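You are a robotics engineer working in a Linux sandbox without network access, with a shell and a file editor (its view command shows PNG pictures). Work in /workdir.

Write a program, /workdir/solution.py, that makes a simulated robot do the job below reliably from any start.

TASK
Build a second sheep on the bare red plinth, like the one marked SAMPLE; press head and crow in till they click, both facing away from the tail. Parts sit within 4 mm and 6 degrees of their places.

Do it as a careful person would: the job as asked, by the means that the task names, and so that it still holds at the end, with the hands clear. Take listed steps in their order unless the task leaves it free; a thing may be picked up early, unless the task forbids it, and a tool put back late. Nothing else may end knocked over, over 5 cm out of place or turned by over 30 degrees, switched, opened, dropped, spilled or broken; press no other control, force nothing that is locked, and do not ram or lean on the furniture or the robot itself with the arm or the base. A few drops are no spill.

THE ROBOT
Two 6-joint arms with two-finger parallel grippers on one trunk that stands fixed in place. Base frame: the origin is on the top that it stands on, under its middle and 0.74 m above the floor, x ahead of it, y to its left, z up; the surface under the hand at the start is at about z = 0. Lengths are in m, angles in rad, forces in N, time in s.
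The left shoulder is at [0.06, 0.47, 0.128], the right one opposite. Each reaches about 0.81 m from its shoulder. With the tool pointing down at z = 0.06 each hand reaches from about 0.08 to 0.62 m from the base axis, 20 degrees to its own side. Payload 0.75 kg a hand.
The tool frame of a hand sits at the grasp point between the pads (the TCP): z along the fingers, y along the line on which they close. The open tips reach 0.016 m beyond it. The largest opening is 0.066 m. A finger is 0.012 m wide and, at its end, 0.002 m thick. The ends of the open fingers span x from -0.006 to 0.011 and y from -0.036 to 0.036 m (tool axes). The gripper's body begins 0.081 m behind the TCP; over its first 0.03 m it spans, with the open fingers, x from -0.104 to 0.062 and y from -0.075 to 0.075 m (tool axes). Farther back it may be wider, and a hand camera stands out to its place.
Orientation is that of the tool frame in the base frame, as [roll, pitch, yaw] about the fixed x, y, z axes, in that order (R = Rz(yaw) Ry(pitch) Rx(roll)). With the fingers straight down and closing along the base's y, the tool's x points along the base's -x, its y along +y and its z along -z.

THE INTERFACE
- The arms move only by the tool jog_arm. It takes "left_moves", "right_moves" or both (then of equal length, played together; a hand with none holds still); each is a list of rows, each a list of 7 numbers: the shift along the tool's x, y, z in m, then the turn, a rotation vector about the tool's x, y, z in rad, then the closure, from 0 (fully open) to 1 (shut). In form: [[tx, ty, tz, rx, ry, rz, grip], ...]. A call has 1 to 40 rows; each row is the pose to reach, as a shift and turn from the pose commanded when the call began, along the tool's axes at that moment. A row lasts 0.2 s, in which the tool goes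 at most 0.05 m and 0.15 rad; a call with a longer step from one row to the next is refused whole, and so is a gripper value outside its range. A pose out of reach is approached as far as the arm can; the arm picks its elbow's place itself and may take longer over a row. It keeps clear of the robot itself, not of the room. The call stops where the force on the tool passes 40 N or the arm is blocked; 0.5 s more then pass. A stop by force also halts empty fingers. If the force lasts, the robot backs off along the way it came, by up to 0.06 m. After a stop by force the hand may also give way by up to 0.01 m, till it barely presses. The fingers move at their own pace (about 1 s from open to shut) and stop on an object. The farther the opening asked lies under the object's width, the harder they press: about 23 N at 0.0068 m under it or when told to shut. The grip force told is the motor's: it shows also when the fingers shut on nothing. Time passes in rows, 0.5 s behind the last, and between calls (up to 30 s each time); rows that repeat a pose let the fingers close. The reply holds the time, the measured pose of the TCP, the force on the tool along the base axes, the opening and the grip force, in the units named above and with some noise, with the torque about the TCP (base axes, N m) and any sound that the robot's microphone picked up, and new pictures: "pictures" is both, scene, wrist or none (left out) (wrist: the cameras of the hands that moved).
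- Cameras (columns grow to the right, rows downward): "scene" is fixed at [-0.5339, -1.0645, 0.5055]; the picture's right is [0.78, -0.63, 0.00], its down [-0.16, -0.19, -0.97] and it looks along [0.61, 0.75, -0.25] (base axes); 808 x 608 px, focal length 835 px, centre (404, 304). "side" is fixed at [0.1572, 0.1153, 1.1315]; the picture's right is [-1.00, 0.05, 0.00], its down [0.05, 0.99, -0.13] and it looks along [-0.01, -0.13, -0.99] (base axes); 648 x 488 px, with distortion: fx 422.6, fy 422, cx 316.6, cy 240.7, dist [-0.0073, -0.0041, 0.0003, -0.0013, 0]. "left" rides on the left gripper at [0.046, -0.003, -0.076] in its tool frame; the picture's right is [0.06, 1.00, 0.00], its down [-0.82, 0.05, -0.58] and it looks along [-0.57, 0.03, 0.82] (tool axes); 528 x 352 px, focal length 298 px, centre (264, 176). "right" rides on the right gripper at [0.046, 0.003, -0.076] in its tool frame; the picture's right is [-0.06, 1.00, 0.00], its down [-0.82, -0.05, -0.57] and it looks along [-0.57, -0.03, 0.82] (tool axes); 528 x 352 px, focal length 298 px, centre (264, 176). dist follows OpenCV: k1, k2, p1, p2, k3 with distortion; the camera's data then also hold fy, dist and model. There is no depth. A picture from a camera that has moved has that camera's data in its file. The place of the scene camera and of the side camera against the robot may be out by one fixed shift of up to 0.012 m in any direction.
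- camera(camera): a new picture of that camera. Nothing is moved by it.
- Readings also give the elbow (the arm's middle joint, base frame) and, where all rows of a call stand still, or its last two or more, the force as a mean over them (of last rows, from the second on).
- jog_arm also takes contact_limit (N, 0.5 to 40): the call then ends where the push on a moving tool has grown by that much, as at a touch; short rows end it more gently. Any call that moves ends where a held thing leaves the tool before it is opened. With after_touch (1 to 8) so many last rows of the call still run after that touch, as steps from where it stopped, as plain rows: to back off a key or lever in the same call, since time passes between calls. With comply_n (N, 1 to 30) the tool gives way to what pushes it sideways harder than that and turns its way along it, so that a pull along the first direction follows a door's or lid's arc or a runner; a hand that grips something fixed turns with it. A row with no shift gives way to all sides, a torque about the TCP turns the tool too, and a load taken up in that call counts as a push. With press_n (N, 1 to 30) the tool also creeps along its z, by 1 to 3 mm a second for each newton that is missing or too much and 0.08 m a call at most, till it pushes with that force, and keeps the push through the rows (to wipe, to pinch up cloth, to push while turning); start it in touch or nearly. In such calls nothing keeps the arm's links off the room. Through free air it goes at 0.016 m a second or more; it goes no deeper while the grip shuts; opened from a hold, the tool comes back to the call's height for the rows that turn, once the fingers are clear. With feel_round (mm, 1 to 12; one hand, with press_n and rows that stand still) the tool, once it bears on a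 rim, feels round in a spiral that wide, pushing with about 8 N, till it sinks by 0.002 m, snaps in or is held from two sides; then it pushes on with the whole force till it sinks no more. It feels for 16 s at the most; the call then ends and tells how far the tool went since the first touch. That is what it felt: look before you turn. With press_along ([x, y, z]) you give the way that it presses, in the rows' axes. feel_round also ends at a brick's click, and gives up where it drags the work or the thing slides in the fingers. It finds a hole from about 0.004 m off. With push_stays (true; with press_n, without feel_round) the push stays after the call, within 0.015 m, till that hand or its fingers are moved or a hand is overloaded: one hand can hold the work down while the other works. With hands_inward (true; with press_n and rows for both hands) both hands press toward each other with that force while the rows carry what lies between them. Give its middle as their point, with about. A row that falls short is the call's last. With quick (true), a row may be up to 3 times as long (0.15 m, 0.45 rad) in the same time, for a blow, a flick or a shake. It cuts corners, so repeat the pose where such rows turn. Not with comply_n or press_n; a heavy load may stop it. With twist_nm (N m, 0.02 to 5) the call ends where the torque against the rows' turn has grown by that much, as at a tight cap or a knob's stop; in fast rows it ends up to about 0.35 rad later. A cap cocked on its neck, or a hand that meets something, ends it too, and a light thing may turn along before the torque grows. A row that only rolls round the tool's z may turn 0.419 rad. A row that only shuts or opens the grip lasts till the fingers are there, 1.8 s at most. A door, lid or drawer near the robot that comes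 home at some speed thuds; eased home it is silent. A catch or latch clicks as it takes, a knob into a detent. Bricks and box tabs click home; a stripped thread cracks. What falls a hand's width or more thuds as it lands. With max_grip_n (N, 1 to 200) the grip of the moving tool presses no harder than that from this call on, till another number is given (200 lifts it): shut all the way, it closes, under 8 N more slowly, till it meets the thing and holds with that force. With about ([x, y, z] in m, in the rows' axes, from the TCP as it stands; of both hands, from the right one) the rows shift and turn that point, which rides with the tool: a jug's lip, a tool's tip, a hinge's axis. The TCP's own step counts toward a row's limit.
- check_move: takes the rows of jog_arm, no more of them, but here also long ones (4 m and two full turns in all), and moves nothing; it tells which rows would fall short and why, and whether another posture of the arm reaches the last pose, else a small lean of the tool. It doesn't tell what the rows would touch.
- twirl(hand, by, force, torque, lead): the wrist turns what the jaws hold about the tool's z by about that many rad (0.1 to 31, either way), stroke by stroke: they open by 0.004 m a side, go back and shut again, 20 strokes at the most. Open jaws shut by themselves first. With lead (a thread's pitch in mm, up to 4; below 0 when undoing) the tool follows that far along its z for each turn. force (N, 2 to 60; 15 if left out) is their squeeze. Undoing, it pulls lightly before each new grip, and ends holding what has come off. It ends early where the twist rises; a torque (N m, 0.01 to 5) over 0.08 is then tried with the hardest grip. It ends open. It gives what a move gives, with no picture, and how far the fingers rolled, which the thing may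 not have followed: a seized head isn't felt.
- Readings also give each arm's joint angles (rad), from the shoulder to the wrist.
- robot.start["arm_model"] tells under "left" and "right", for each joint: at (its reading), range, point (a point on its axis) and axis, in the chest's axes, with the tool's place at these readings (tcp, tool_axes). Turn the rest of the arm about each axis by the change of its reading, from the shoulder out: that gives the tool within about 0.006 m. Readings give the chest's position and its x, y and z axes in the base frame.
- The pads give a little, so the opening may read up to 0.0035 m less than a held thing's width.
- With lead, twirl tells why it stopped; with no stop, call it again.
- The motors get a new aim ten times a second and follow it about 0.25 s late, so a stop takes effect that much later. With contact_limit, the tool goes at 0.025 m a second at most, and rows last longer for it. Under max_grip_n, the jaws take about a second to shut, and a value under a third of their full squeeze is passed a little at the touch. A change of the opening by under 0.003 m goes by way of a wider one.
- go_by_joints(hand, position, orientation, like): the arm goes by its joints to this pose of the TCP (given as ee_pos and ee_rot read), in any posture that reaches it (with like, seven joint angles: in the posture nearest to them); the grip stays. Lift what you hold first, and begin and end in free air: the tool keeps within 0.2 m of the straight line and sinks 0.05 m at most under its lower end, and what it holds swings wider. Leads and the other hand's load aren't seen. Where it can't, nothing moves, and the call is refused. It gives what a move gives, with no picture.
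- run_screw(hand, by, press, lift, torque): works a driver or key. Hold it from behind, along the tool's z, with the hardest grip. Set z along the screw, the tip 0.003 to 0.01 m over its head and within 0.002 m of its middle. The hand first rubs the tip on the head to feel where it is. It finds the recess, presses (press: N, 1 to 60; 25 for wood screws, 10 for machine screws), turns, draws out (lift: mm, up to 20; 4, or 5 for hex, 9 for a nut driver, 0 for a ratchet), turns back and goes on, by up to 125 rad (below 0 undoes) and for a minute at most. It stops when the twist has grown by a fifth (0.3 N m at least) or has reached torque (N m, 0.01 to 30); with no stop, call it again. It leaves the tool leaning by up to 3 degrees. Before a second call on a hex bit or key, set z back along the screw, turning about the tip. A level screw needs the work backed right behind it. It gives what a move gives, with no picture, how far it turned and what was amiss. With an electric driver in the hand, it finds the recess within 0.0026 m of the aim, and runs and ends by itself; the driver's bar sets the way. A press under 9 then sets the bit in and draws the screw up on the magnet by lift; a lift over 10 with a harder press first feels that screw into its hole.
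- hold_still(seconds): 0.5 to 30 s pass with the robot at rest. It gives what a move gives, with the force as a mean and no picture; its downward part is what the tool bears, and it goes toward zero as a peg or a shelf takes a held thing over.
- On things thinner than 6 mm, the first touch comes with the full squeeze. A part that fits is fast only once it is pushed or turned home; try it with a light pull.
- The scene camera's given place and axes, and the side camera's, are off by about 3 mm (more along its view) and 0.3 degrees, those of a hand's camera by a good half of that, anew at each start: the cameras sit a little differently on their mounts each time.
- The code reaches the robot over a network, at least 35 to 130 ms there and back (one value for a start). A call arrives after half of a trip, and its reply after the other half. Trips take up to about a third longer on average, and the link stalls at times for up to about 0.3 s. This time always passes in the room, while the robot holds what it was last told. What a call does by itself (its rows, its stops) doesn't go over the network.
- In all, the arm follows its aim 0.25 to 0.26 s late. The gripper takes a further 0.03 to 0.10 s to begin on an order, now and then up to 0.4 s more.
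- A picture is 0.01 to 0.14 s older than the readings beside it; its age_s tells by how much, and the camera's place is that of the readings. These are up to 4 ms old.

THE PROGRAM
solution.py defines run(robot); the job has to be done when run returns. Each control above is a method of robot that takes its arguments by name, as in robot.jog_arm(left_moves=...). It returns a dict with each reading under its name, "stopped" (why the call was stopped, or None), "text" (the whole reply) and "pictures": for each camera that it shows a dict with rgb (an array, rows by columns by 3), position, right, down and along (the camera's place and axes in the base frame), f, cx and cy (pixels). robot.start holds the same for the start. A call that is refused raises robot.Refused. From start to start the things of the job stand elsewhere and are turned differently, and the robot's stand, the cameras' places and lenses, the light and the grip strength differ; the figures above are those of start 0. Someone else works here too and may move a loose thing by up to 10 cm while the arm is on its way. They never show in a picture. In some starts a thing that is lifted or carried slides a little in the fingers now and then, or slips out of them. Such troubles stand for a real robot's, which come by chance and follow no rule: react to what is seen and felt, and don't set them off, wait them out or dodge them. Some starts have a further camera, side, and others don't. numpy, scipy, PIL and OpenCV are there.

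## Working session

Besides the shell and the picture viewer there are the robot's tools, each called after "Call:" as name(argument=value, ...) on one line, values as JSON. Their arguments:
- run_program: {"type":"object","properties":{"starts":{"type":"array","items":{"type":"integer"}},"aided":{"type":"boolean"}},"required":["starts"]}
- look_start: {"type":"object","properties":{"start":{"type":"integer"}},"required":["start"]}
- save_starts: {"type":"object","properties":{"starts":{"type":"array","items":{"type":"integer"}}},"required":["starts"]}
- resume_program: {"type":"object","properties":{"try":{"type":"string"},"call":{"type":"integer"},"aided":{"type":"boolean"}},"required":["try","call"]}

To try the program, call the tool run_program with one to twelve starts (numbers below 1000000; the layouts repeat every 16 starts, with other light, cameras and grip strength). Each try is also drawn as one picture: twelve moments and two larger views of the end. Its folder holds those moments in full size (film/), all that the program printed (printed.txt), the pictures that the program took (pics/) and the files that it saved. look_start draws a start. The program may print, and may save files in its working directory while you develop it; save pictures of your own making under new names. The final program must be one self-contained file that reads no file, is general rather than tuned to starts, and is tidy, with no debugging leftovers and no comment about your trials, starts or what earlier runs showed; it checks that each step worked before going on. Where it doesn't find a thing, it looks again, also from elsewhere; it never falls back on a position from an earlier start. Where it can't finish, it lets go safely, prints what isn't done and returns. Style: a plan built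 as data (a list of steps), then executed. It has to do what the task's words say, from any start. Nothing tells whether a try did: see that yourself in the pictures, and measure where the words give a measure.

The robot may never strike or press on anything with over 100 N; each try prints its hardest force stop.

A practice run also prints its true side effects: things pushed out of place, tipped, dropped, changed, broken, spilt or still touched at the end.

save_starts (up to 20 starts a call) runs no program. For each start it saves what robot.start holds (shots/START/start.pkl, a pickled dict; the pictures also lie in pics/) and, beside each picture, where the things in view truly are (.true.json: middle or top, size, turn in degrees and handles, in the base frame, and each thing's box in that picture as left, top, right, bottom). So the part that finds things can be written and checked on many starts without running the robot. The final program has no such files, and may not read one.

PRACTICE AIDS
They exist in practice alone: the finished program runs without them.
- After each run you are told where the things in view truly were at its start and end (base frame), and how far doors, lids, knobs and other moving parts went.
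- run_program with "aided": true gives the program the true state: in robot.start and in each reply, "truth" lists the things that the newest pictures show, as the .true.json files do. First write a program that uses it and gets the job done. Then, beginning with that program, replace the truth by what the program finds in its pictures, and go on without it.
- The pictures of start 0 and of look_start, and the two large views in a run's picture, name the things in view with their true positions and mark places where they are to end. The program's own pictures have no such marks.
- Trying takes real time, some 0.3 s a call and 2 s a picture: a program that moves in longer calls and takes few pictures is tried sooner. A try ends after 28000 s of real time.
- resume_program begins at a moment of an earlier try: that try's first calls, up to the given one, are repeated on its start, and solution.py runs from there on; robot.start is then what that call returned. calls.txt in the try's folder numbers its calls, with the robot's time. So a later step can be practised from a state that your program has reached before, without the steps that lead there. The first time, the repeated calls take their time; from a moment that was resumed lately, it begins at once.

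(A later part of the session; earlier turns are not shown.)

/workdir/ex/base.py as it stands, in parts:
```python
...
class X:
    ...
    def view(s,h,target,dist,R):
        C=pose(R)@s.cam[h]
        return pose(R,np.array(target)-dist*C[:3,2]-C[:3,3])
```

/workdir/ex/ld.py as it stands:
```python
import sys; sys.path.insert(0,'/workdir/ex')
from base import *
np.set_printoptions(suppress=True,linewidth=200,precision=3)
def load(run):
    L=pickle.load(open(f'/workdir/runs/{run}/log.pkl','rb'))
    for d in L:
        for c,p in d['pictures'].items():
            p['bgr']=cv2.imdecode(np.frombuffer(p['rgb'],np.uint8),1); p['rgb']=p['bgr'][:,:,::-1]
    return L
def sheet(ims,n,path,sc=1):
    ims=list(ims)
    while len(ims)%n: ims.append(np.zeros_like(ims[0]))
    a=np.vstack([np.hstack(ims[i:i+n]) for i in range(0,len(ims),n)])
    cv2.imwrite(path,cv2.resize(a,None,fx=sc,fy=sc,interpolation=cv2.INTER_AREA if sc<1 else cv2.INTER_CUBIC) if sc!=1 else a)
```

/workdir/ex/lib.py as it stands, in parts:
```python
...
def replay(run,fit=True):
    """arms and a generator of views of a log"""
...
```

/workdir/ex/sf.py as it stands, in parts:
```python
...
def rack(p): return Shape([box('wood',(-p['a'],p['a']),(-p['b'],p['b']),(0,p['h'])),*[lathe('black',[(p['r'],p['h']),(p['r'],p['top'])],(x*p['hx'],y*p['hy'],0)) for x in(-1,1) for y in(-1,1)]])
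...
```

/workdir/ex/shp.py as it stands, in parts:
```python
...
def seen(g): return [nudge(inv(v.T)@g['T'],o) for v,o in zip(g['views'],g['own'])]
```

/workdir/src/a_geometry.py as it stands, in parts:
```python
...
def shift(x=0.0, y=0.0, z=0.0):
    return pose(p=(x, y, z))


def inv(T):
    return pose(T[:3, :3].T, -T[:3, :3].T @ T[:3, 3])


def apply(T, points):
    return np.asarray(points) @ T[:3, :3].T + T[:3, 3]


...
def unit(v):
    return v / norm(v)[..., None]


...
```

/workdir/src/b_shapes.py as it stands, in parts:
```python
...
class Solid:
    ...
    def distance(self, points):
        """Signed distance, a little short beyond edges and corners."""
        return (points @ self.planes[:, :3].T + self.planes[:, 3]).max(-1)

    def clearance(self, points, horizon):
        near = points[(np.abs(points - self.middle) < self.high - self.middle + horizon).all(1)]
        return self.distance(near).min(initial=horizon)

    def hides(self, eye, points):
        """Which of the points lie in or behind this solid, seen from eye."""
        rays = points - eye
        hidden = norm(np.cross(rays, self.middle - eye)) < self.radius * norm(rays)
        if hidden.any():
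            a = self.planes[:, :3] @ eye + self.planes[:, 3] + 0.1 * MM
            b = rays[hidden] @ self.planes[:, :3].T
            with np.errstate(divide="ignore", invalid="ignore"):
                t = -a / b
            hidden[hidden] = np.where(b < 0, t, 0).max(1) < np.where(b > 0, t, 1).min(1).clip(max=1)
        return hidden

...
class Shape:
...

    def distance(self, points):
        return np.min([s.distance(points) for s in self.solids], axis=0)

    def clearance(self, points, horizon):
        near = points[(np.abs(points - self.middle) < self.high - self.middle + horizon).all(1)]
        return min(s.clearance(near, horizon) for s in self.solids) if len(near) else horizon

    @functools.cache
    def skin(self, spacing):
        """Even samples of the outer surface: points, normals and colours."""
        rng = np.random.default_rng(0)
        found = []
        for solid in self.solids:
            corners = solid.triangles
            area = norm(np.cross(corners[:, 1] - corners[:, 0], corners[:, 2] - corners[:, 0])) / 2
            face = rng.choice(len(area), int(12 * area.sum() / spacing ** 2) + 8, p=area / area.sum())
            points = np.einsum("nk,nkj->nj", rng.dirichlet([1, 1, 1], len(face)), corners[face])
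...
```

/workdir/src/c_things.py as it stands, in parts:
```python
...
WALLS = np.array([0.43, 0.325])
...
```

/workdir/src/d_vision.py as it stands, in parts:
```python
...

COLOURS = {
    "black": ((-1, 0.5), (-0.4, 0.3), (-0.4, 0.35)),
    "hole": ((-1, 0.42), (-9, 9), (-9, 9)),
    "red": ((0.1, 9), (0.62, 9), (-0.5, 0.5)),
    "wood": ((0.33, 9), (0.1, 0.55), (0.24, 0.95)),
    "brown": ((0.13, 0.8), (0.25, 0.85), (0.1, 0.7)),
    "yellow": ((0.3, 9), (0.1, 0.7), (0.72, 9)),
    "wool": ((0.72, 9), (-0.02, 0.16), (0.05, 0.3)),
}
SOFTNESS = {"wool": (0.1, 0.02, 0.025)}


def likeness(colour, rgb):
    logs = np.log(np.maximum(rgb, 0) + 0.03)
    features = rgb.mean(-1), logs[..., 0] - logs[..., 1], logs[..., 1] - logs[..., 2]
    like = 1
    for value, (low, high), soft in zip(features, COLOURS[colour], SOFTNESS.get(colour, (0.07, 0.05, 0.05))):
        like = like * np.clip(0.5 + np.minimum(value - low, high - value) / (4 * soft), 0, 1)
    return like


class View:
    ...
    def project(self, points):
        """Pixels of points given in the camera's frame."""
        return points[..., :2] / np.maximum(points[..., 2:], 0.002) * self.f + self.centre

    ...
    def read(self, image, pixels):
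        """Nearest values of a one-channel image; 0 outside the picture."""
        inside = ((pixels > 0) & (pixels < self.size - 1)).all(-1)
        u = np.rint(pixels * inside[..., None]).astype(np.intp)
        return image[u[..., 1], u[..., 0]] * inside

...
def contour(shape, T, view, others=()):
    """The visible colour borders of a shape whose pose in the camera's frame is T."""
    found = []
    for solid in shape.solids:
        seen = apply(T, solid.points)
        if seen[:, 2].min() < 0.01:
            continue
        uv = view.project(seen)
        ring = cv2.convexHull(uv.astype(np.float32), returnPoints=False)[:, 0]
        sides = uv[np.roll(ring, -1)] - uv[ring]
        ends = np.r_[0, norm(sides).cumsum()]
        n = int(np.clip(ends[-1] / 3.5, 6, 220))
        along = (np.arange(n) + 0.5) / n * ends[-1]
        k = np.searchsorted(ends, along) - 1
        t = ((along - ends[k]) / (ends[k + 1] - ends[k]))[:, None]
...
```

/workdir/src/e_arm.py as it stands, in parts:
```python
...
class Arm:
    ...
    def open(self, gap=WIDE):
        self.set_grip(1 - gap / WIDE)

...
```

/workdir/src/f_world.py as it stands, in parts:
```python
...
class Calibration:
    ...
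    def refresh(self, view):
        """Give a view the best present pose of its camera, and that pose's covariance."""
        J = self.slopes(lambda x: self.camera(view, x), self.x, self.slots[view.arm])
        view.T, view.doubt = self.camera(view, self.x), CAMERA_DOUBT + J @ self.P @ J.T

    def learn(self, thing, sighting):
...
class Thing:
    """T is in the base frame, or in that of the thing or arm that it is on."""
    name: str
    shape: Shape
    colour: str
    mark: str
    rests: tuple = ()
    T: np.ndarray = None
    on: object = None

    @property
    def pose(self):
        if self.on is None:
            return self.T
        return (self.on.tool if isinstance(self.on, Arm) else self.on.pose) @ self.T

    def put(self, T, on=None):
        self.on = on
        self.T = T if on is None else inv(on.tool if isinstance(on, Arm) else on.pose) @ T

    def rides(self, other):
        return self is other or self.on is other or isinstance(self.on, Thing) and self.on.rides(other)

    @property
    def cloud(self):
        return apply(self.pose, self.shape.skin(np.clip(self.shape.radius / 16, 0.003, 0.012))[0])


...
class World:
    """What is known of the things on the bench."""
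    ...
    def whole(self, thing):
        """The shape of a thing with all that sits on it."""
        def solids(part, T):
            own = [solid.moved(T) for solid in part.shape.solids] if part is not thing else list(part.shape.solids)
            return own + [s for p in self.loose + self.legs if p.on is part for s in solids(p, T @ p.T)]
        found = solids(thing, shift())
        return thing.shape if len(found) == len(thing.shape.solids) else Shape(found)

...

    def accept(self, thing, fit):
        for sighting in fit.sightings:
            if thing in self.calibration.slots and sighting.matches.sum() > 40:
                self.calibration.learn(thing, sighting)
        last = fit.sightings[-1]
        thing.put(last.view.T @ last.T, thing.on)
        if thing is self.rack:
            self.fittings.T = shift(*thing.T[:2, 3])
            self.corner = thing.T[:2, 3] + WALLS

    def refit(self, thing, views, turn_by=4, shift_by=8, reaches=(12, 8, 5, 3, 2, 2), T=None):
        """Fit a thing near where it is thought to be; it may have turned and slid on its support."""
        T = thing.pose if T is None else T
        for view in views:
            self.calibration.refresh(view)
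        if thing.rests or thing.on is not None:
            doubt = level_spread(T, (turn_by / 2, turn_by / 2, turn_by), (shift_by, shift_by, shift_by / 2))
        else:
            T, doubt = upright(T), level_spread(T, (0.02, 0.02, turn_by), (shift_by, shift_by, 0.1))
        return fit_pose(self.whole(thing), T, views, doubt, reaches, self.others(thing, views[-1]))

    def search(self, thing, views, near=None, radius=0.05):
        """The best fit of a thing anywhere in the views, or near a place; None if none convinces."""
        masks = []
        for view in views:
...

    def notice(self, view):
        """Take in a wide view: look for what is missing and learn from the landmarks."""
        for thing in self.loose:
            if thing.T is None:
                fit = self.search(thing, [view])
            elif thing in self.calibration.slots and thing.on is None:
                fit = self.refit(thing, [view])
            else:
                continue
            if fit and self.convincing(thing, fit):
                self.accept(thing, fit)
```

```bash
cd /workdir && cat ex/lib.py ex/rec.py ex/e3.py ex/t.py; ls runs shots; cat build.py
```

```text
import sys,glob,pickle,time; sys.path.insert(0,'/workdir/ex')
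from ld import load, sheet
exec(''.join(open(f).read() for f in sorted(glob.glob('/workdir/src/*.py'))))
def rpose(d,h): return pose(Rotation.from_euler('xyz',d[h+'_ee_rot']).as_matrix(),d[h+'_ee_pos'])
def history(L,h='left'):
    cmd=None; out=[]
    for i,d in enumerate(L):
        kw=d['kw']
        if d['call']=='go_by_joints' and kw['hand']==h: cmd=pose(Rotation.from_euler('xyz',kw['orientation']).as_matrix(),kw['position'])
        elif d['call']=='jog_arm' and h+'_moves' in kw:
            r=np.array(kw[h+'_moves'][-1]); cmd=nudge(cmd,np.r_[r[3:6],r[:3]])
            if d['stopped']: cmd=rpose(d,h)
        else: continue
        out.append((i,joints_for(h,cmd),joints_for(h,rpose(d,h)),d))
    return out
def draw(view,items,sc=1,crop=None,gam=.7,reach=3):
    im=(255*np.clip(view.rgb*.6,0,1)**gam).astype(np.uint8)[:,:,::-1]; im=cv2.resize(im,None,fx=sc,fy=sc,interpolation=cv2.INTER_CUBIC); U=[]
    for sh,T in items:
        e=contour(sh,T,view)
        if not len(e.points): continue
        o,w=find_edges(view,e,reach); U.append(e.pixels)
        for u,a,b in zip(e.pixels,o,w): cv2.circle(im,tuple(np.rint(((u+.5)*sc-.5)*8).astype(int)),6,(0,255,0) if b>.3 and abs(a)<1.3 else (0,0,255),-1,cv2.LINE_AA,3)
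    if crop:
        U=np.vstack(U) if U else np.array([[264,176]]); c=(U.min(0)+U.max(0))/2; x,y=np.clip((c-crop/2).astype(int),0,view.size-crop)*sc; im=im[y:y+crop*sc,x:x+crop*sc]
    return np.ascontiguousarray(im)
class Fake:
    def __init__(s,L): s.start=L[0]; s.cur=None
    def camera(s,camera): return s.cur
def replay(run,fit=True):
    """arms and a generator of views of a log"""
    L=load(run); r=Fake(L); arms={h:Arm(r,h) for h in('left','right')}
    def gen():
        for d in L[1:]:
            if d['call']!='camera':
                if 'time' in d:
                    for a in arms.values(): a.read(d)
                continue
            h=d['kw']['camera']; a=arms[h]; r.cur=d; v=a.snap(); v.d=d
            if a.grey is None: a.grey=v.grey
            if fit and a.mount_support<.7 and v.gap>60: a.fit_mount(v)
            a.mask_fingers(v); yield v
    return L,arms,gen()
NAMES={'plinth':'red drilled plinth','body':'woolly sheep body','head':'black sheep head','crow':'wooden crow','sample':'finished sample sheep','lantern':'black candle lantern'}
def truths(L):
    T={}
    for d in L:
        for t in d.get('truth') or []: T[t['name']]=t
    return T
import pickle, time
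class Rec:
    """records every call for offline replay"""
    def __init__(s,robot):
        s._r=robot; s.Refused=robot.Refused; s.start=robot.start; s.log=[]; s.note=None; s.add('start',{},robot.start)
    def add(s,name,kw,r):
        d={k:v for k,v in r.items() if k not in('pictures','arm_model')}
        d['pictures']={c:{k:(cv2.imencode('.png',v[:,:,::-1])[1].tobytes() if k=='rgb' else v) for k,v in p.items()} for c,p in (r.get('pictures') or {}).items()}
        d['call']=name; d['kw']=kw; d['note']=s.note; s.log.append(d)
    def __getattr__(s,name):
        def f(**kw):
            r=getattr(s._r,name)(**kw); s.add(name,kw,r); return r
        return f
    def save(s): pickle.dump(s.log,open('log.pkl','wb'))
def viewpoint(arm,target,dist,az,tilt,row=176):
    R=rz(az)@ry(-tilt)@DOWN; ray=arm.mount[:3,:3]@unit(np.array([0,(row-176)/298,1]))
    return pose(R,np.array(target)-R@(arm.mount[:3,3]+dist*ray))
def run(robot):
    robot=Rec(robot); t0=time.time()
    try:
        L,R=Arm(robot,'left'),Arm(robot,'right'); rng=np.random.default_rng(1)
        for a in(R,L):
            q=a.q; a.sync(); print(a.hand,np.degrees(a.q-q).round(2),np.degrees(a.q-a.command).round(2))
        T=R.tool.copy()
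        if T[1,3]>-.2: T[:2,3]=SHOULDERS['right'][:2]+.42*unit(T[:2,3]-SHOULDERS['right'][:2])
        T[2,3]=.31; R.slide(T,.04)
        def go(a,T):
            q=a.joints(T); assert joint_room(q)>0,q; a.follow([q])
        def shot(a,target,az0):
            c=[]
            for az in np.arange(-12,12)*15*DEG:
                for tilt in np.arange(-20,31,10)*DEG:
                    T=viewpoint(a,target,.40,az,tilt,150); q=a.joints(T)
                    if joint_room(q)>.08 and T[2,3]>.265 and q[1]>-.2: c.append((tilt+abs(wrap(az-az0*DEG))*.5,T))
            go(a,min(c,key=lambda c:c[0])[1]); robot.note=('survey',a.hand); a.snap()
        shot(R,(.44,-.17,0),40)
        shot(R,(.17,-.14,0),100)
        go(R,pose(DOWN,(.33,-.47,.31)))
        shot(L,(.30,.33,0),-10)
        shot(L,(.48,.28,0),10)
        shot(L,(.48,.05,0),-30)
        shot(L,(.30,-.08,0),-70)
        shot(L,(.17,.08,0),-110)
        shot(L,(.30,.12,0),40)
        for k in range(4):
            T=pose(rz(rng.uniform(-1,1))@DOWN,(rng.uniform(.25,.36),rng.uniform(0.12,.25),.24)); go(L,T); e=[]
            for i in range(6):
                e.append(norm(apply(L.tool,PAD)-apply(T,PAD))/MM); L.follow([L.joints(T)],dead=.03*DEG)
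            print('settle',np.round(e,2),end=' down ')
            for i in range(3):
                T=shift(z=-.008)@T; L.slide(T); print(((apply(L.tool,PAD)-apply(T,PAD))/MM).round(1),end='')
            print()
    finally:
        robot.save(); print('wall',time.time()-t0)
from lib import *
ims=[]
for run in sys.argv[1:]:
    L,arms,G=replay(run); W=World(list(arms.values())); t=time.time(); V=list(G); V=V[2:]+V[:2]; print(run,[round(a.mount_support,2) for a in arms.values()],f'{time.time()-t:.1f}s',end=' ')
    for v in V:
        W.notice(v); ims.append(draw(v,[(W.whole(x),inv(v.T)@x.pose) for x in W.loose if x.T is not None]))
    T=truths(L); print(f'{time.time()-t:.1f}s',np.degrees(arms['left'].errors).round(2),np.degrees(np.sqrt(np.diag(W.calibration.P)[:7])).round(2))
    o=''
    for x in W.loose:
        if x.T is None: o+=f' {x.name}:MISSING'
        elif NAMES.get(x.name) in T:
            c=T[NAMES[x.name]]; e=(apply(x.pose,x.shape.middle)-c['centre'])*1e3; o+=f" {x.name}:{e[0]:.0f},{e[1]:.0f}"+(f",{e[2]:.0f},t{np.degrees(angle(x.pose[:3,2],UP))-c['tilt']:.0f}" if x.rests else '')
        else: o+=f' {x.name}@{x.T[0,3]:.3f},{x.T[1,3]:.3f},{x.T[2,3]:.3f}'
    print('  ',o)
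sheet(ims[:12],3,'v/a.png')
runs:
002_start5
004_start11
005_start11
006_start11
007_start0
007_start13
007_start4
008_start1
008_start10
008_start12
008_start14
008_start15
008_start2
008_start3
008_start5
008_start6
008_start7
008_start8
008_start9
009_start10

shots:
0
1
10
1000
1001
11
12
13
14
15
16
18
19
2
20
21
22
23
24
25
26
27
28
29
3
30
31
4
5
50002
6
7
777777
8
9
import glob,sys
# build.py [experiment file]: all of src (plus the experiment) -> solution.py
s=''.join(open(f).read() for f in sorted(glob.glob('/workdir/src/*.py')))
for f in sys.argv[1:]: s+='\n\n'+open(f).read()
open('/workdir/solution.py','w').write(s); compile(s,'solution.py','exec'); print(s.count('\n'),'lines')
```

View /workdir/start0/pics/000_scene.png

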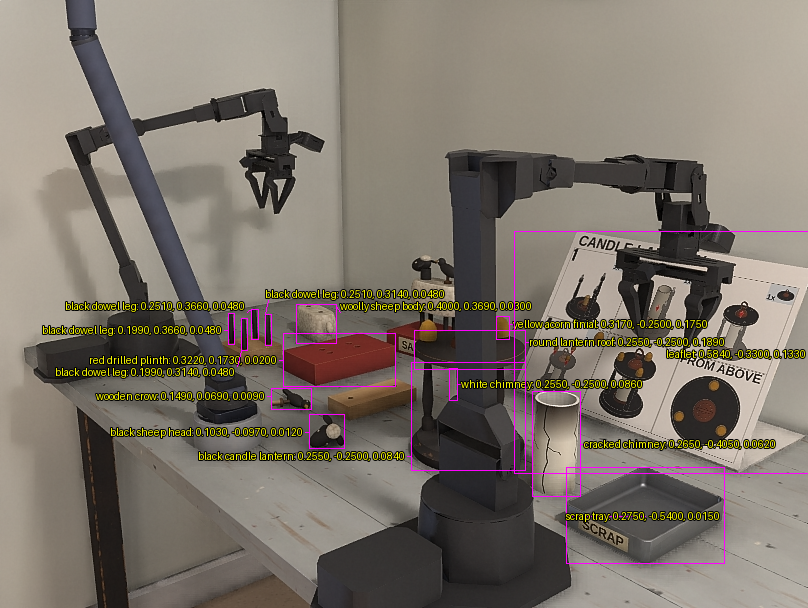

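```bash
cd /workdir && ls runs/008_start3 runs/008_start12 runs/009_start10; cat runs/008_start3/printed.txt | tail -5; cat runs/008_start12/printed.txt | tail -5; cat shots/0/pics/*side*.true.json | head -c 3500
```

```text
runs/008_start12:
calls.txt
film
film.png
log.pkl
pics
printed.txt
solution.py

runs/008_start3:
calls.txt
film
film.png
log.pkl
pics
printed.txt
solution.py

runs/009_start10:
calls.txt
film
film.png
log.pkl
pics
printed.txt
solution.py
           ~~~~~~~~~~~~^^
Refused: -0.0015151515151516914 is not a number from 0 to 1
           ~~~~~~~~~~~~^^
Refused: -0.0015151515151516914 is not a number from 0 to 1
{"time_s": 0.0, "things": [{"name": "red drilled plinth", "centre": [0.322, 0.173, 0.02], "size": [0.18, 0.11, 0.04], "yaw": 179.0, "tilt": 0, "foot_top_z": [0.0, 0.04], "box": [223, 297, 295, 343]}, {"name": "black dowel leg", "centre": [0.199, 0.366, 0.048], "size": [0.01, 0.01, 0.08], "yaw": -90.0, "tilt": 0, "foot_top_z": [0.008, 0.088], "box": [307, 393, 312, 403]}, {"name": "black dowel leg", "centre": [0.251, 0.366, 0.048], "size": [0.01, 0.01, 0.08], "yaw": -90.0, "tilt": 0, "foot_top_z": [0.008, 0.088], "box": [286, 394, 291, 404]}, {"name": "black dowel leg", "centre": [0.199, 0.314, 0.048], "size": [0.01, 0.01, 0.08], "yaw": -90.0, "tilt": 0, "foot_top_z": [0.008, 0.088], "box": [307, 372, 311, 381]}, {"name": "black dowel leg", "centre": [0.251, 0.314, 0.048], "size": [0.01, 0.01, 0.08], "yaw": -90.0, "tilt": 0, "foot_top_z": [0.008, 0.088], "box": [285, 373, 291, 382]}, {"name": "woolly sheep body", "centre": [0.4, 0.369, 0.03], "size": [0.135, 0.057, 0.06], "yaw": -97.0, "tilt": 0, "foot_top_z": [0.0, 0.06], "box": [216, 373, 243, 430]}, {"name": "black sheep head", "centre": [0.103, -0.097, 0.012], "size": [0.048, 0.054, 0.062], "yaw":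 -7.0, "tilt": 67, "foot_top_z": [-0.032, 0.056], "box": [329, 203, 348, 226]}, {"name": "wooden crow", "centre": [0.149, 0.069, 0.009], "size": [0.08, 0.018, 0.062], "yaw": 65.0, "tilt": 88, "foot_top_z": [-0.005, 0.023], "box": [316, 260, 336, 292]}, {"name": "cracked chimney", "centre": [0.265, -0.405, 0.062], "size": [0.056, 0.056, 0.124], "yaw": -90.0, "tilt": 0, "foot_top_z": [0.0, 0.124], "box": [260, 80, 286, 114]}, {"name": "yellow acorn finial", "centre": [0.317, -0.25, 0.175], "size": [0.025, 0.025, 0.031], "yaw": -90.0, "tilt": 0, "foot_top_z": [0.16, 0.191], "box": [243, 137, 254, 149]}, {"name": "yellow acorn finial", "centre": [0.224, -0.304, 0.175], "size": [0.025, 0.025, 0.031], "yaw": -90.0, "tilt": 0, "foot_top_z": [0.16, 0.191], "box": [281, 114, 292, 126]}, {"name": "scrap tray", "centre": [0.275, -0.54, 0.015], "size": [0.12, 0.16, 0.03], "yaw": -90.0, "tilt": 0, "foot_top_z": [0.0, 0.03], "box": [241, 40, 299, 86]}, {"name": "leaflet", "centre": [0.584, -0.33, 0.133], "size": [0.42, 0.193, 0.265], "yaw": -90.0, "tilt": 0, "foot_top_z": [0.0, 0.265], "box": [90, 10, 197, 217]}, {"name": "round lantern roof", "centre": [0.255, -0.25, 0.189], "size": [0.156, 0.156, 0.079], "yaw": -90.0, "tilt": 0, "foot_top_z": [0.15, 0.229], "box": [242, 113, 307, 176]}, {"name": "white chimney", "centre": [0.255, -0.25, 0.086], "size": [0.056, 0.056, 0.124], "yaw": -90.0, "tilt": 0, "foot_top_z": [0.024, 0.148]}, {"name": "black candle lantern", "centre": [0.255, -0.25, 0.084], "size": [0.164, 0.164, 0.168], "yaw": -90.0, "tilt": 0, "foot_top_z": [0.0, 0.169], "box": [251, 151, 310, 192]}]}
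```

```bash
cd /workdir && python - <<'E'
import re
s=open('src/d_vision.py').read()
s=s.replace("        if seen[:, 2].min() < 0.01:\n            continue","        if solid.colour == \"other\" or seen[:, 2].min() < 0.01:\n            continue")
open('src/d_vision.py','w').write(s)
E
mkdir -p v; export OMP_NUM_THREADS=1; time python ex/t.py 007_start0 007_start4
```

```text
007_start0 [np.float64(0.78), np.float64(0.77)] 0.4s 8.2s [ 0.02  0.11 -0.36  1.81  0.37  4.97 -0.03] [0.21 0.25 0.35 0.11 0.19 0.17 0.04]
    rack@0.225,0.337,-0.000 sample:-0,2 plinth:2,4 block@0.252,-0.021,-0.000 body:-3,13 lantern:9,-0 head:7,-1,1,t0 crow:4,-1,-2,t-2
007_start4 [np.float64(0.7), np.float64(0.91)] 0.3s 8.7s [ 0.01  0.3  -0.5   1.96  0.87  6.27 -0.  ] [0.25 0.3  0.43 0.17 0.27 0.32 0.04]
    rack@0.276,0.248,-0.001 sample:2,20 plinth:26,9 block@0.306,-0.116,-0.001 body:9,25 lantern:MISSING head:MISSING crow:MISSING
real	0m17.889s
user	0m17.520s
sys	0m0.276s
```

View /workdir/v/a.png

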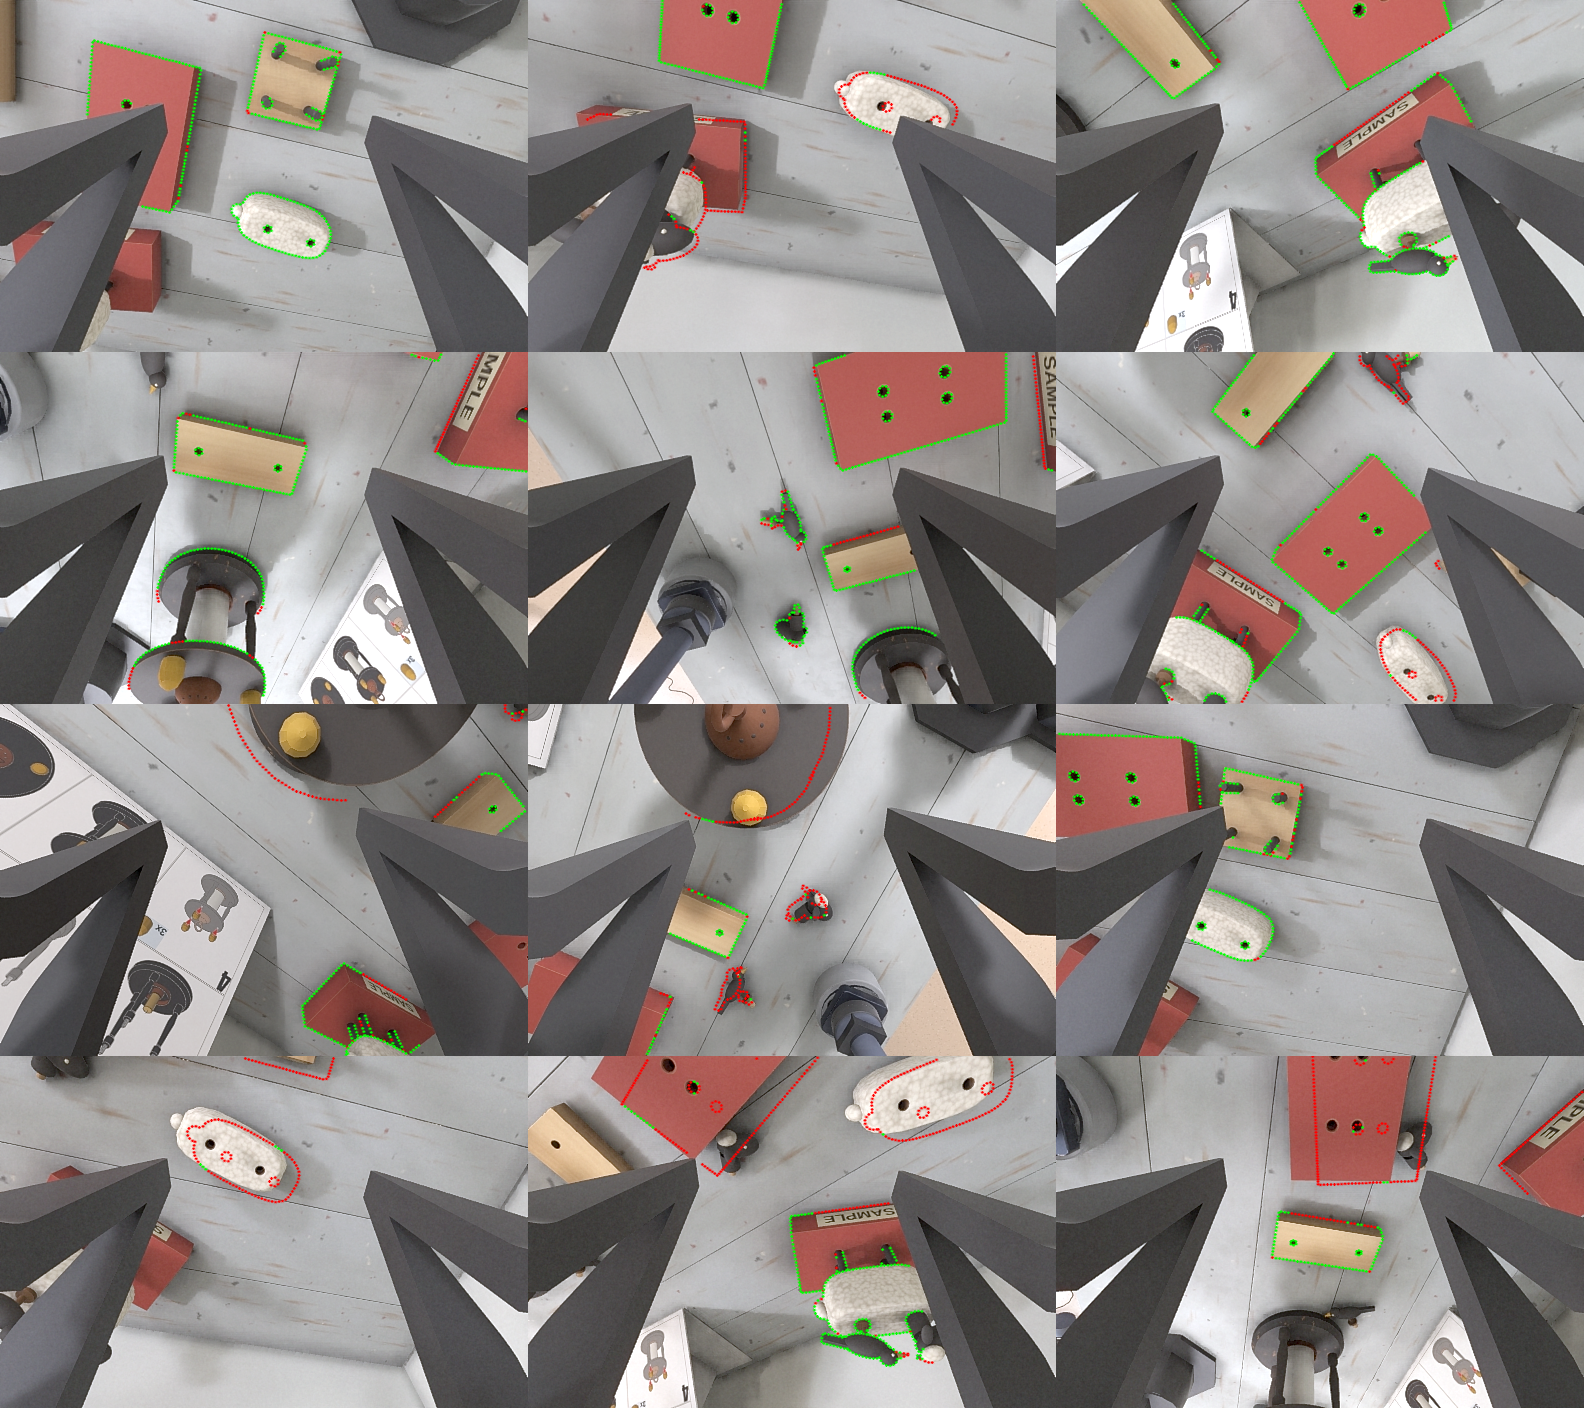

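```bash
cd /workdir && python - <<'E'
s=open('src/f_world.py').read()
s=s.replace('''    on: object = None

    @property
    def pose''','''    on: object = None
    sighting: Sighting = None

    @property
    def pose''')
s=s.replace('''        self.on = on
        self.T = T if''','''        self.on, self.sighting = on, None
        self.T = T if''')
a=s.index("    def accept(self"); b=s.index("    def refit(self")
s=s[:a]+'''    def accept(self, thing, fit):
        """Take a fit as the thing's place. What a new calibration shifts is shifted with it."""
        for sighting in fit.sightings:
            if thing in self.calibration.slots and sighting.matches.sum() > 40:
                self.calibration.learn(thing, sighting)
        last = fit.sightings[-1]
        thing.put(last.view.T @ last.T, thing.on)
        if thing.on is None:
            thing.sighting = last
        for other in self.loose:
            if other.sighting:
                self.calibration.refresh(other.sighting.view)
                other.T = other.sighting.view.T @ other.sighting.T
        if self.rack.T is not None:
            self.fittings.T = shift(*self.rack.T[:2, 3])
            self.corner = self.rack.T[:2, 3] + WALLS

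    def in_sight(self, thing, view, T=None):
        """How many contour samples of a thing a view should show."""
        back = inv(view.T)
        others = [(shape, back @ P) for shape, P in self.others(thing, view)]
        return len(contour(self.whole(thing), back @ (thing.pose if T is None else T), view, others).points)

'''+s[b:]
a=s.index("    def notice(self")
s=s[:a]+'''    def notice(self, view):
        """Take in a wide view: look for what is missing and learn from the landmarks."""
        for thing in self.loose:
            self.calibration.refresh(view)
            if thing.T is None:
                fit = self.search(thing, [view])
            elif thing in self.calibration.slots and self.in_sight(thing, view) > 60:
                fit = self.refit(thing, [view])
                if fit.support < 0.7:
                    fit = self.search(thing, [view], thing.T[:3, 3], 0.06)
            else:
                continue
            if fit:
                self.accept(thing, fit)
'''
open('src/f_world.py','w').write(s)
E
cat > ex/col.py <<'E'
from lib import *
S={}
for run in sys.argv[1:]:
    L,arms,G=replay(run); W=World(list(arms.values())); V=list(G); V=V[2:]+V[:2]
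    for v in V: W.notice(v)
    for v in V:
      for x in W.loose:
        if x.T is None: continue
        W.calibration.refresh(v)
        if W.in_sight(x,v)<30: continue
        f=W.refit(x,[v]) 
        if f.support<.55: continue
        s=f.sightings[0]; sh=W.whole(x); e=contour(sh,s.T,v,[(o,inv(v.T)@P) for o,P in W.others(x,v)])
        for nm,st in(('in',-2),('out',2)):
            px=(e.pixels+st*e.normals).astype(np.float32)[None]; c=cv2.remap(v.smooth,px,None,cv2.INTER_LINEAR)[0]
            for col in set(e.colours): S.setdefault((x.name,col,nm),[]).append(c[e.colours==col])
        p,n,cs=sh.skin(sh.radius/12); seen=apply(s.T,p); k=(np.einsum('ij,ij->i',n@s.T[:3,:3].T,unit(seen))<-.4)&(v.read(v.free,v.project(seen))>0)
        for o,P in [(sh,v.T@s.T)]+W.others(x,v):
            b=inv(inv(v.T)@P)
            for so in o.solids:
                if so.colour!='hole': k[k]=~so.hides(b[:3,3],apply(b,seen[k]*.997))
        if k.any():
            c=cv2.remap(v.smooth,v.project(seen[k]).astype(np.float32)[None],None,cv2.INTER_LINEAR)[0]
            for col in set(cs[k]): S.setdefault((x.name,col,'face'),[]).append(c[cs[k]==col])
for k in sorted(S):
    if k[2]=='out' or k[1]=='other': continue
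    c=np.vstack(S[k]); l=np.log(c.clip(0)+.03); F=[c.mean(1),l[:,0]-l[:,1],l[:,1]-l[:,2]]
    print(*k,len(c),*[np.percentile(f,[5,25,50,75,95]).round(2) for f in F],round(float(likeness(k[1],c).mean()),2))
E
export OMP_NUM_THREADS=1; (time python ex/t.py 007_start0 007_start4 007_start13 008_start{1,2,5,6,7,8,9,10}) > v/o1.txt 2>&1 & python ex/col.py 007_start0 007_start13 008_start{1,2,5,6,7,8,9,10}; wait; cat v/o1.txt | sed 's/np.float64//g'
```

```text
block hole face 50 [0.24 0.35 0.46 0.63 0.85] [0.19 0.23 0.27 0.31 0.4 ] [0.28 0.32 0.4  0.45 0.55] 0.39
block hole in 267 [0.07 0.11 0.16 0.28 0.5 ] [0.23 0.31 0.42 0.51 0.64] [0.32 0.48 0.66 0.83 0.98] 0.89
block wood face 4769 [0.38 0.84 0.94 1.04 1.16] [0.16 0.18 0.22 0.24 0.27] [0.24 0.28 0.31 0.34 0.37] 0.76
block wood in 2103 [0.34 0.5  0.84 0.98 1.12] [0.16 0.19 0.22 0.24 0.27] [0.23 0.27 0.3  0.33 0.35] 0.68
body hole face 95 [0.14 0.24 0.37 0.62 0.82] [0.07 0.1  0.15 0.23 0.38] [0.06 0.12 0.17 0.26 0.36] 0.55
body hole in 436 [0.07 0.14 0.19 0.24 0.33] [0.17 0.22 0.27 0.34 0.45] [0.16 0.22 0.29 0.36 0.47] 0.98
body wool face 7330 [0.9  1.18 1.29 1.38 1.54] [0.03 0.05 0.05 0.06 0.07] [0.03 0.05 0.07 0.08 0.11] 0.64
body wool in 2361 [0.8  1.01 1.2  1.33 1.48] [0.02 0.04 0.05 0.06 0.08] [0.03 0.05 0.07 0.08 0.14] 0.63
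crow black face 1418 [0.18 0.26 0.3  0.35 0.45] [0.01 0.04 0.05 0.07 0.11] [-0.04 -0.01  0.02  0.04  0.1 ] 0.94
crow black in 609 [0.17 0.25 0.3  0.34 0.43] [0.01 0.04 0.05 0.07 0.11] [-0.05 -0.01  0.02  0.05  0.1 ] 0.96
crow brown face 205 [0.17 0.27 0.35 0.42 0.56] [0.12 0.2  0.26 0.3  0.36] [0.07 0.14 0.21 0.28 0.34] 0.45
crow brown in 178 [0.17 0.27 0.35 0.41 0.53] [0.2  0.25 0.28 0.32 0.35] [0.11 0.17 0.23 0.28 0.35] 0.56
crow wood face 116 [0.37 0.56 0.67 0.79 0.95] [0.15 0.18 0.2  0.22 0.26] [0.18 0.23 0.26 0.29 0.32] 0.51
crow wood in 104 [0.42 0.59 0.7  0.81 0.94] [0.16 0.19 0.2  0.22 0.26] [0.21 0.24 0.26 0.29 0.32] 0.58
crow yellow face 33 [0.46 0.6  0.64 0.74 0.93] [0.13 0.17 0.2  0.22 0.24] [0.22 0.29 0.38 0.42 0.5 ] 0.0
crow yellow in 73 [0.47 0.6  0.67 0.77 0.88] [0.04 0.12 0.2  0.22 0.26] [0.04 0.16 0.35 0.46 0.55] 0.0
head black face 3355 [0.15 0.22 0.3  0.39 0.5 ] [-0.01  0.03  0.05  0.07  0.11] [-0.07 -0.02  0.02  0.05  0.1 ] 0.9
head black in 610 [0.14 0.22 0.29 0.36 0.48] [-0.01  0.03  0.05  0.07  0.11] [-0.08 -0.01  0.03  0.07  0.12] 0.92
head wood face 197 [0.29 0.45 0.58 0.74 0.92] [0.12 0.17 0.2  0.23 0.26] [0.11 0.18 0.24 0.29 0.36] 0.41
head wood in 104 [0.33 0.47 0.6  0.77 1.  ] [0.16 0.19 0.22 0.24 0.27] [0.15 0.23 0.26 0.29 0.36] 0.53
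head wool face 426 [0.55 0.76 1.   1.24 1.46] [0.02 0.04 0.05 0.07 0.1 ] [0.02 0.05 0.08 0.12 0.17] 0.53
head wool in 142 [0.54 0.74 1.04 1.28 1.52] [0.02 0.04 0.06 0.07 0.1 ] [0.02 0.06 0.08 0.12 0.17] 0.55
lantern black face 825 [0.13 0.21 0.27 0.39 0.63] [-0.02  0.03  0.06  0.09  0.14] [-0.13 -0.03  0.02  0.07  0.14] 0.86
lantern black in 1716 [0.1  0.2  0.27 0.38 0.62] [-0.01  0.04  0.08  0.1   0.15] [-0.09 -0.    0.05  0.1   0.16] 0.88
plinth hole face 72 [0.04 0.07 0.12 0.17 0.27] [0.68 0.84 0.96 1.04 1.25] [0.02 0.14 0.2  0.29 0.39] 0.99
plinth hole in 1103 [0.03 0.06 0.09 0.14 0.23] [0.74 0.89 1.01 1.12 1.3 ] [0.05 0.13 0.21 0.31 0.48] 0.99
plinth red face 9186 [0.43 0.54 0.58 0.62 0.68] [0.71 0.84 0.87 0.89 0.92] [0.03 0.07 0.09 0.11 0.15] 0.96
plinth red in 5026 [0.27 0.5  0.57 0.62 0.68] [0.62 0.71 0.79 0.83 0.86] [0.03 0.06 0.08 0.11 0.14] 0.91
rack black face 372 [0.23 0.32 0.36 0.41 0.56] [0.04 0.07 0.1  0.16 0.24] [-0.02  0.02  0.05  0.15  0.28] 0.83
rack black in 903 [0.23 0.3  0.34 0.38 0.43] [0.05 0.09 0.11 0.14 0.17] [-0.    0.04  0.07  0.11  0.16] 0.95
rack wood face 3721 [0.6  0.74 0.83 0.91 1.01] [0.18 0.2  0.22 0.24 0.27] [0.21 0.28 0.3  0.32 0.35] 0.75
rack wood in 1605 [0.57 0.72 0.8  0.87 1.  ] [0.18 0.21 0.24 0.25 0.27] [0.21 0.26 0.29 0.31 0.34] 0.7
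sample black face 251 [0.17 0.24 0.3  0.37 0.59] [0.03 0.05 0.08 0.14 0.4 ] [-0.04 -0.    0.03  0.06  0.09] 0.79
sample black in 1298 [0.16 0.25 0.3  0.38 0.52] [0.03 0.06 0.09 0.16 0.26] [-0.03  0.    0.03  0.07  0.13] 0.86
sample brown face 21 [0.29 0.37 0.42 0.47 0.64] [0.18 0.32 0.34 0.35 0.37] [0.17 0.28 0.32 0.34 0.38] 0.82
sample brown in 161 [0.26 0.31 0.36 0.43 0.5 ] [0.26 0.3  0.32 0.34 0.37] [0.22 0.28 0.31 0.34 0.4 ] 0.81
sample red face 3519 [0.31 0.42 0.49 0.54 0.9 ] [0.08 0.76 0.88 0.91 0.95] [0.05 0.09 0.12 0.14 0.18] 0.79
sample red in 2383 [0.29 0.37 0.46 0.56 0.82] [0.1  0.37 0.72 0.82 0.87] [0.02 0.07 0.11 0.14 0.17] 0.66
sample wool face 1005 [0.82 1.08 1.25 1.36 1.49] [0.03 0.05 0.05 0.06 0.08] [0.04 0.05 0.07 0.08 0.12] 0.66
sample wool in 1287 [0.81 0.99 1.13 1.3  1.51] [0.03 0.05 0.06 0.07 0.09] [0.03 0.06 0.07 0.1  0.14] 0.69
sample yellow face 9 [0.8  0.9  0.92 0.94 0.97] [0.14 0.16 0.17 0.19 0.21] [0.2  0.25 0.32 0.38 0.4 ] 0.0
sample yellow in 81 [0.66 0.76 0.83 0.92 1.31] [0.04 0.16 0.23 0.25 0.28] [0.03 0.28 0.5  0.66 0.73] 0.12
007_start0 [(0.78), (0.77)] 0.3s 7.2s [ 0.02  0.1  -0.35  1.83  0.37  4.91 -0.02] [0.35 0.25 0.36 0.11 0.19 0.19 0.04]
    rack@0.224,0.342,0.001 sample:-0,2 plinth:-1,2 block@0.254,-0.020,0.000 body:-0,2 lantern:1,-2 head:1,-0,1,t0 crow:-0,-3,-4,t3
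007_start4 [(0.7), (0.91)] 0.3s 7.9s [ 0.04  0.24 -0.26  1.99  0.62  6.33 -0.01] [0.21 0.26 0.38 0.13 0.23 0.21 0.04]
    rack@0.275,0.244,-0.001 sample:1,3 plinth:-1,3 block@0.304,-0.118,-0.001 body:-1,2 lantern:MISSING head:-3,3,3,t1 crow:MISSING
007_start13 [(0.72), (0.93)] 0.4s 9.0s [ 0.02  0.48 -0.64  5.02 -0.44 -4.4  -0.01] [0.26 0.29 0.42 0.12 0.24 0.23 0.04]
    rack@0.279,0.244,-0.000 sample:4,4 plinth:4,4 block@0.306,-0.115,0.000 body:3,5 lantern:5,0 head:-0,9,0,t5 crow:0,4,2,t2
008_start1 [(0.81), (0.81)] 0.5s 11.6s [-0.01 -0.24 -0.07 -1.57 -2.06 -0.84 -0.01] [0.25 0.3  0.44 0.17 0.24 0.25 0.04]
    rack@0.233,0.240,0.000 sample:7,0 plinth:7,1 block@0.264,-0.119,-0.001 body:7,1 lantern:8,-5 head:MISSING crow:7,-2,4,t3
008_start2 [(0.72), (0.93)] 0.3s 6.2s [ 0.01 -0.03 -0.1   4.17  0.48  2.05 -0.01] [0.5  0.28 0.41 0.14 0.25 0.22 0.04]
    rack@0.278,0.252,-0.001 sample:-7,4 plinth:8,13 block@0.298,-0.116,0.000 body:3,15 lantern:19,6 head:8,7,2,t0 crow:10,15,1,t3
008_start5 [(0.71), (0.95)] 0.2s 7.3s [-0.   -0.47  0.02 -0.23 -0.17 -0.53 -0.02] [0.17 0.25 0.36 0.12 0.21 0.2  0.04]
    rack@0.275,0.242,-0.000 sample:-1,0 plinth:-0,-0 block@0.304,-0.119,-0.000 body:3,-1 lantern:-1,-3 head:-2,-2,9,t-1 crow:-1,1,0,t1
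008_start6 [(0.81), (0.86)] 0.6s 7.0s [-0.04  0.13 -0.41  1.56  1.03 -1.25 -0.02] [0.5  0.27 0.4  0.13 0.23 0.22 0.04]
    rack@0.274,0.243,0.000 sample:1,6 plinth:1,4 block@0.308,-0.118,0.001 body:-2,2 lantern:6,-1 head:17,17,14,t42 crow:-1,8,7,t3
008_start7 [(0.73), (0.77)] 0.4s 7.9s [-0.   -0.29 -0.06 -2.76 -0.67 -0.08 -0.02] [0.5  0.31 0.46 0.15 0.25 0.22 0.04]
    rack@0.274,0.286,-0.000 sample:-4,-9 plinth:-4,-7 block@0.299,-0.076,0.000 body:-3,-5 lantern:-8,-9 head:-7,-6,-3,t-0 crow:-7,-0,3,t5
008_start8 [(0.78), (0.75)] 0.4s 9.5s [ 0.01  0.09 -0.37  1.47 -0.38  1.98  0.01] [0.5  0.29 0.4  0.17 0.23 0.26 0.04]
    rack@0.227,0.342,0.002 sample:4,4 plinth:4,3 block@0.260,-0.020,-0.000 body:3,4 lantern:9,-1 head:5,0,4,t16 crow:-24,-22,6,t4
008_start9 [(0.86), (0.92)] 0.5s 6.9s [ 0.01  0.05 -0.34 -0.48  1.32  1.59  0.  ] [0.5  0.29 0.42 0.15 0.23 0.23 0.04]
    rack@0.271,0.290,-0.000 sample:-4,-1 plinth:-10,2 block@0.301,-0.071,0.000 body:-3,-2 lantern:-3,-4 head:-1,2,18,t-1 crow:-4,-1,2,t-6
008_start10 [(0.83), (0.9)] 0.5s 10.0s [-0.   -0.51  0.08 -1.64  0.21  0.24 -0.01] [0.42 0.36 0.49 0.21 0.26 0.42 0.04]
    rack@0.272,0.289,-0.000 sample:-5,-1 plinth:-6,-1 block@0.300,-0.073,0.000 body:-6,-2 lantern:-5,-6 head:-5,-4,-1,t0 crow:-4,-3,5,t5

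real	1m31.697s
user	1m30.530s
sys	0m0.263s
```

```bash
cd /workdir && python - <<'E'
s=open('src/d_vision.py').read()
a=s.index('COLOURS = {'); b=s.index('def likeness')
s=s[:a]+'''COLOURS = {
    "black": ((-1, 0.55), (-0.25, 0.22), (-0.3, 0.24)),
    "hole": ((-1, 0.45), (-9, 9), (-9, 9)),
    "red": ((0.1, 9), (0.52, 9), (-0.3, 0.4)),
    "wood": ((0.25, 9), (0.08, 0.42), (0.15, 0.6)),
    "brown": ((0.08, 0.7), (0.16, 0.55), (0.07, 0.55)),
    "yellow": ((0.3, 9), (0.04, 0.45), (0.22, 9)),
    "wool": ((0.68, 9), (0.015, 0.14), (0.02, 0.2)),
}
SOFTNESS = {"wool": (0.1, 0.014, 0.016)}


'''+s[b:]
s=s.replace("SOFTNESS.get(colour, (0.07, 0.05, 0.05))","SOFTNESS.get(colour, (0.06, 0.04, 0.04))")
open('src/d_vision.py','w').write(s)
s=open('src/b_shapes.py').read()
a=s.index('    def clearance(self, points, horizon):'); b=s.index('    def hides')
s=s[:a]+'''    def clearance(self, points, radii, horizon):
        near = np.abs(points - self.middle) - (self.high - self.middle) < (radii + horizon)[:, None]
        near = near.all(1)
        return (self.distance(points[near]) - radii[near]).min(initial=horizon)

'''+s[b:]
a=s.index('    def clearance(self, points, horizon):'); b=s.index('    @functools.cache\n    def skin')
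s=s[:a]+'''    def clearance(self, points, radii, horizon):
        """The least distance to some balls, or the horizon if that is less."""
        near = np.abs(points - self.middle) - (self.high - self.middle) < (radii + horizon)[:, None]
        near = near.all(1)
        return min(s.clearance(points[near], radii[near], horizon) for s in self.solids) if near.any() else horizon

'''+s[b:]
open('src/b_shapes.py','w').write(s)
E
export OMP_NUM_THREADS=1; (time python ex/t.py 007_start0 007_start4 007_start13 008_start{1,2}) > v/o1.txt 2>&1 & python ex/t.py 008_start{5,6,7,8,9,10} > v/o2.txt; wait; cat v/o1.txt v/o2.txt| sed 's/np.float64//g' | grep rack; grep -h "name" shots/*/pics/*.true.json | grep -o '"name": "[^"]*"' | sort | uniq -c; head -12 runs/008_start1/calls.txt | cut -c1-200
```

```text
    rack@0.224,0.343,0.001 sample:1,4 plinth:0,2 block@0.255,-0.019,0.000 body:0,3 lantern:3,-1 head:2,-2,-1,t-0 crow:1,0,-1,t-10
    rack@0.274,0.244,-0.001 sample:-0,4 plinth:-2,3 block@0.303,-0.118,-0.001 body:-2,2 lantern:MISSING head:-1,2,0,t0 crow:MISSING
    rack@0.279,0.247,-0.000 sample:6,6 plinth:4,6 block@0.309,-0.112,-0.001 body:3,7 lantern:3,4 head:-0,9,-2,t3 crow:2,23,26,t-71
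    rack@0.233,0.241,0.000 sample:7,1 plinth:8,1 block@0.263,-0.120,0.001 body:7,1 lantern:9,-5 head:MISSING crow:5,-1,4,t16
    rack@0.273,0.246,-0.000 sample:-2,2 plinth:-2,5 block@0.302,-0.117,0.000 body:-3,3 lantern:-3,-1 head:-2,3,3,t1 crow:-3,5,0,t7
    rack@0.275,0.242,-0.000 sample:-0,1 plinth:-0,1 block@0.305,-0.121,-0.000 body:3,-0 lantern:0,-2 head:0,-4,-2,t1 crow:-1,1,1,t4
    rack@0.274,0.243,-0.000 sample:0,6 plinth:-7,9 block@0.299,-0.113,0.000 body:-2,2 lantern:5,-1 head:-6,2,4,t-1 crow:2,2,-0,t0
    rack@0.275,0.287,-0.000 sample:-4,-8 plinth:-3,-6 block@0.299,-0.075,-0.000 body:-3,-5 lantern:-7,-8 head:-7,-2,-2,t1 crow:-6,-7,-2,t3
    rack@0.228,0.343,0.002 sample:4,5 plinth:4,3 block@0.261,-0.020,-0.000 body:3,5 lantern:10,-1 head:6,-1,1,t-1 crow:MISSING
    rack@0.272,0.291,-0.000 sample:-3,-0 plinth:-3,-1 block@0.301,-0.071,0.000 body:-3,-1 lantern:-2,-4 head:-3,0,1,t-0 crow:-3,2,6,t8
    rack@0.274,0.290,-0.001 sample:-2,1 plinth:-3,-1 block@0.304,-0.072,0.003 body:-3,-0 lantern:-0,-6 head:-7,5,12,t-58 crow:-1,2,5,t20
    140 "name": "black candle lantern"
    560 "name": "black dowel leg"
    140 "name": "black sheep head"
    100 "name": "cracked chimney"
     40 "name": "finished sample sheep"
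     76 "name": "leaflet"
    140 "name": "red drilled plinth"
    136 "name": "round lantern roof"
     52 "name": "scrap tray"
    136 "name": "white chimney"
    140 "name": "wooden crow"
    140 "name": "woolly sheep body"
    364 "name": "yellow acorn finial"
1 0.9 s go_by_joints
2 1.7 s go_by_joints
3 6.2 s jog_arm
4 8.4 s jog_arm
5 8.5 s camera
6 11.2 s jog_arm
7 11.3 s camera
8 15.2 s jog_arm
9 17.1 s jog_arm
10 17.2 s camera
11 18.6 s jog_arm
12 18.7 s camera
```

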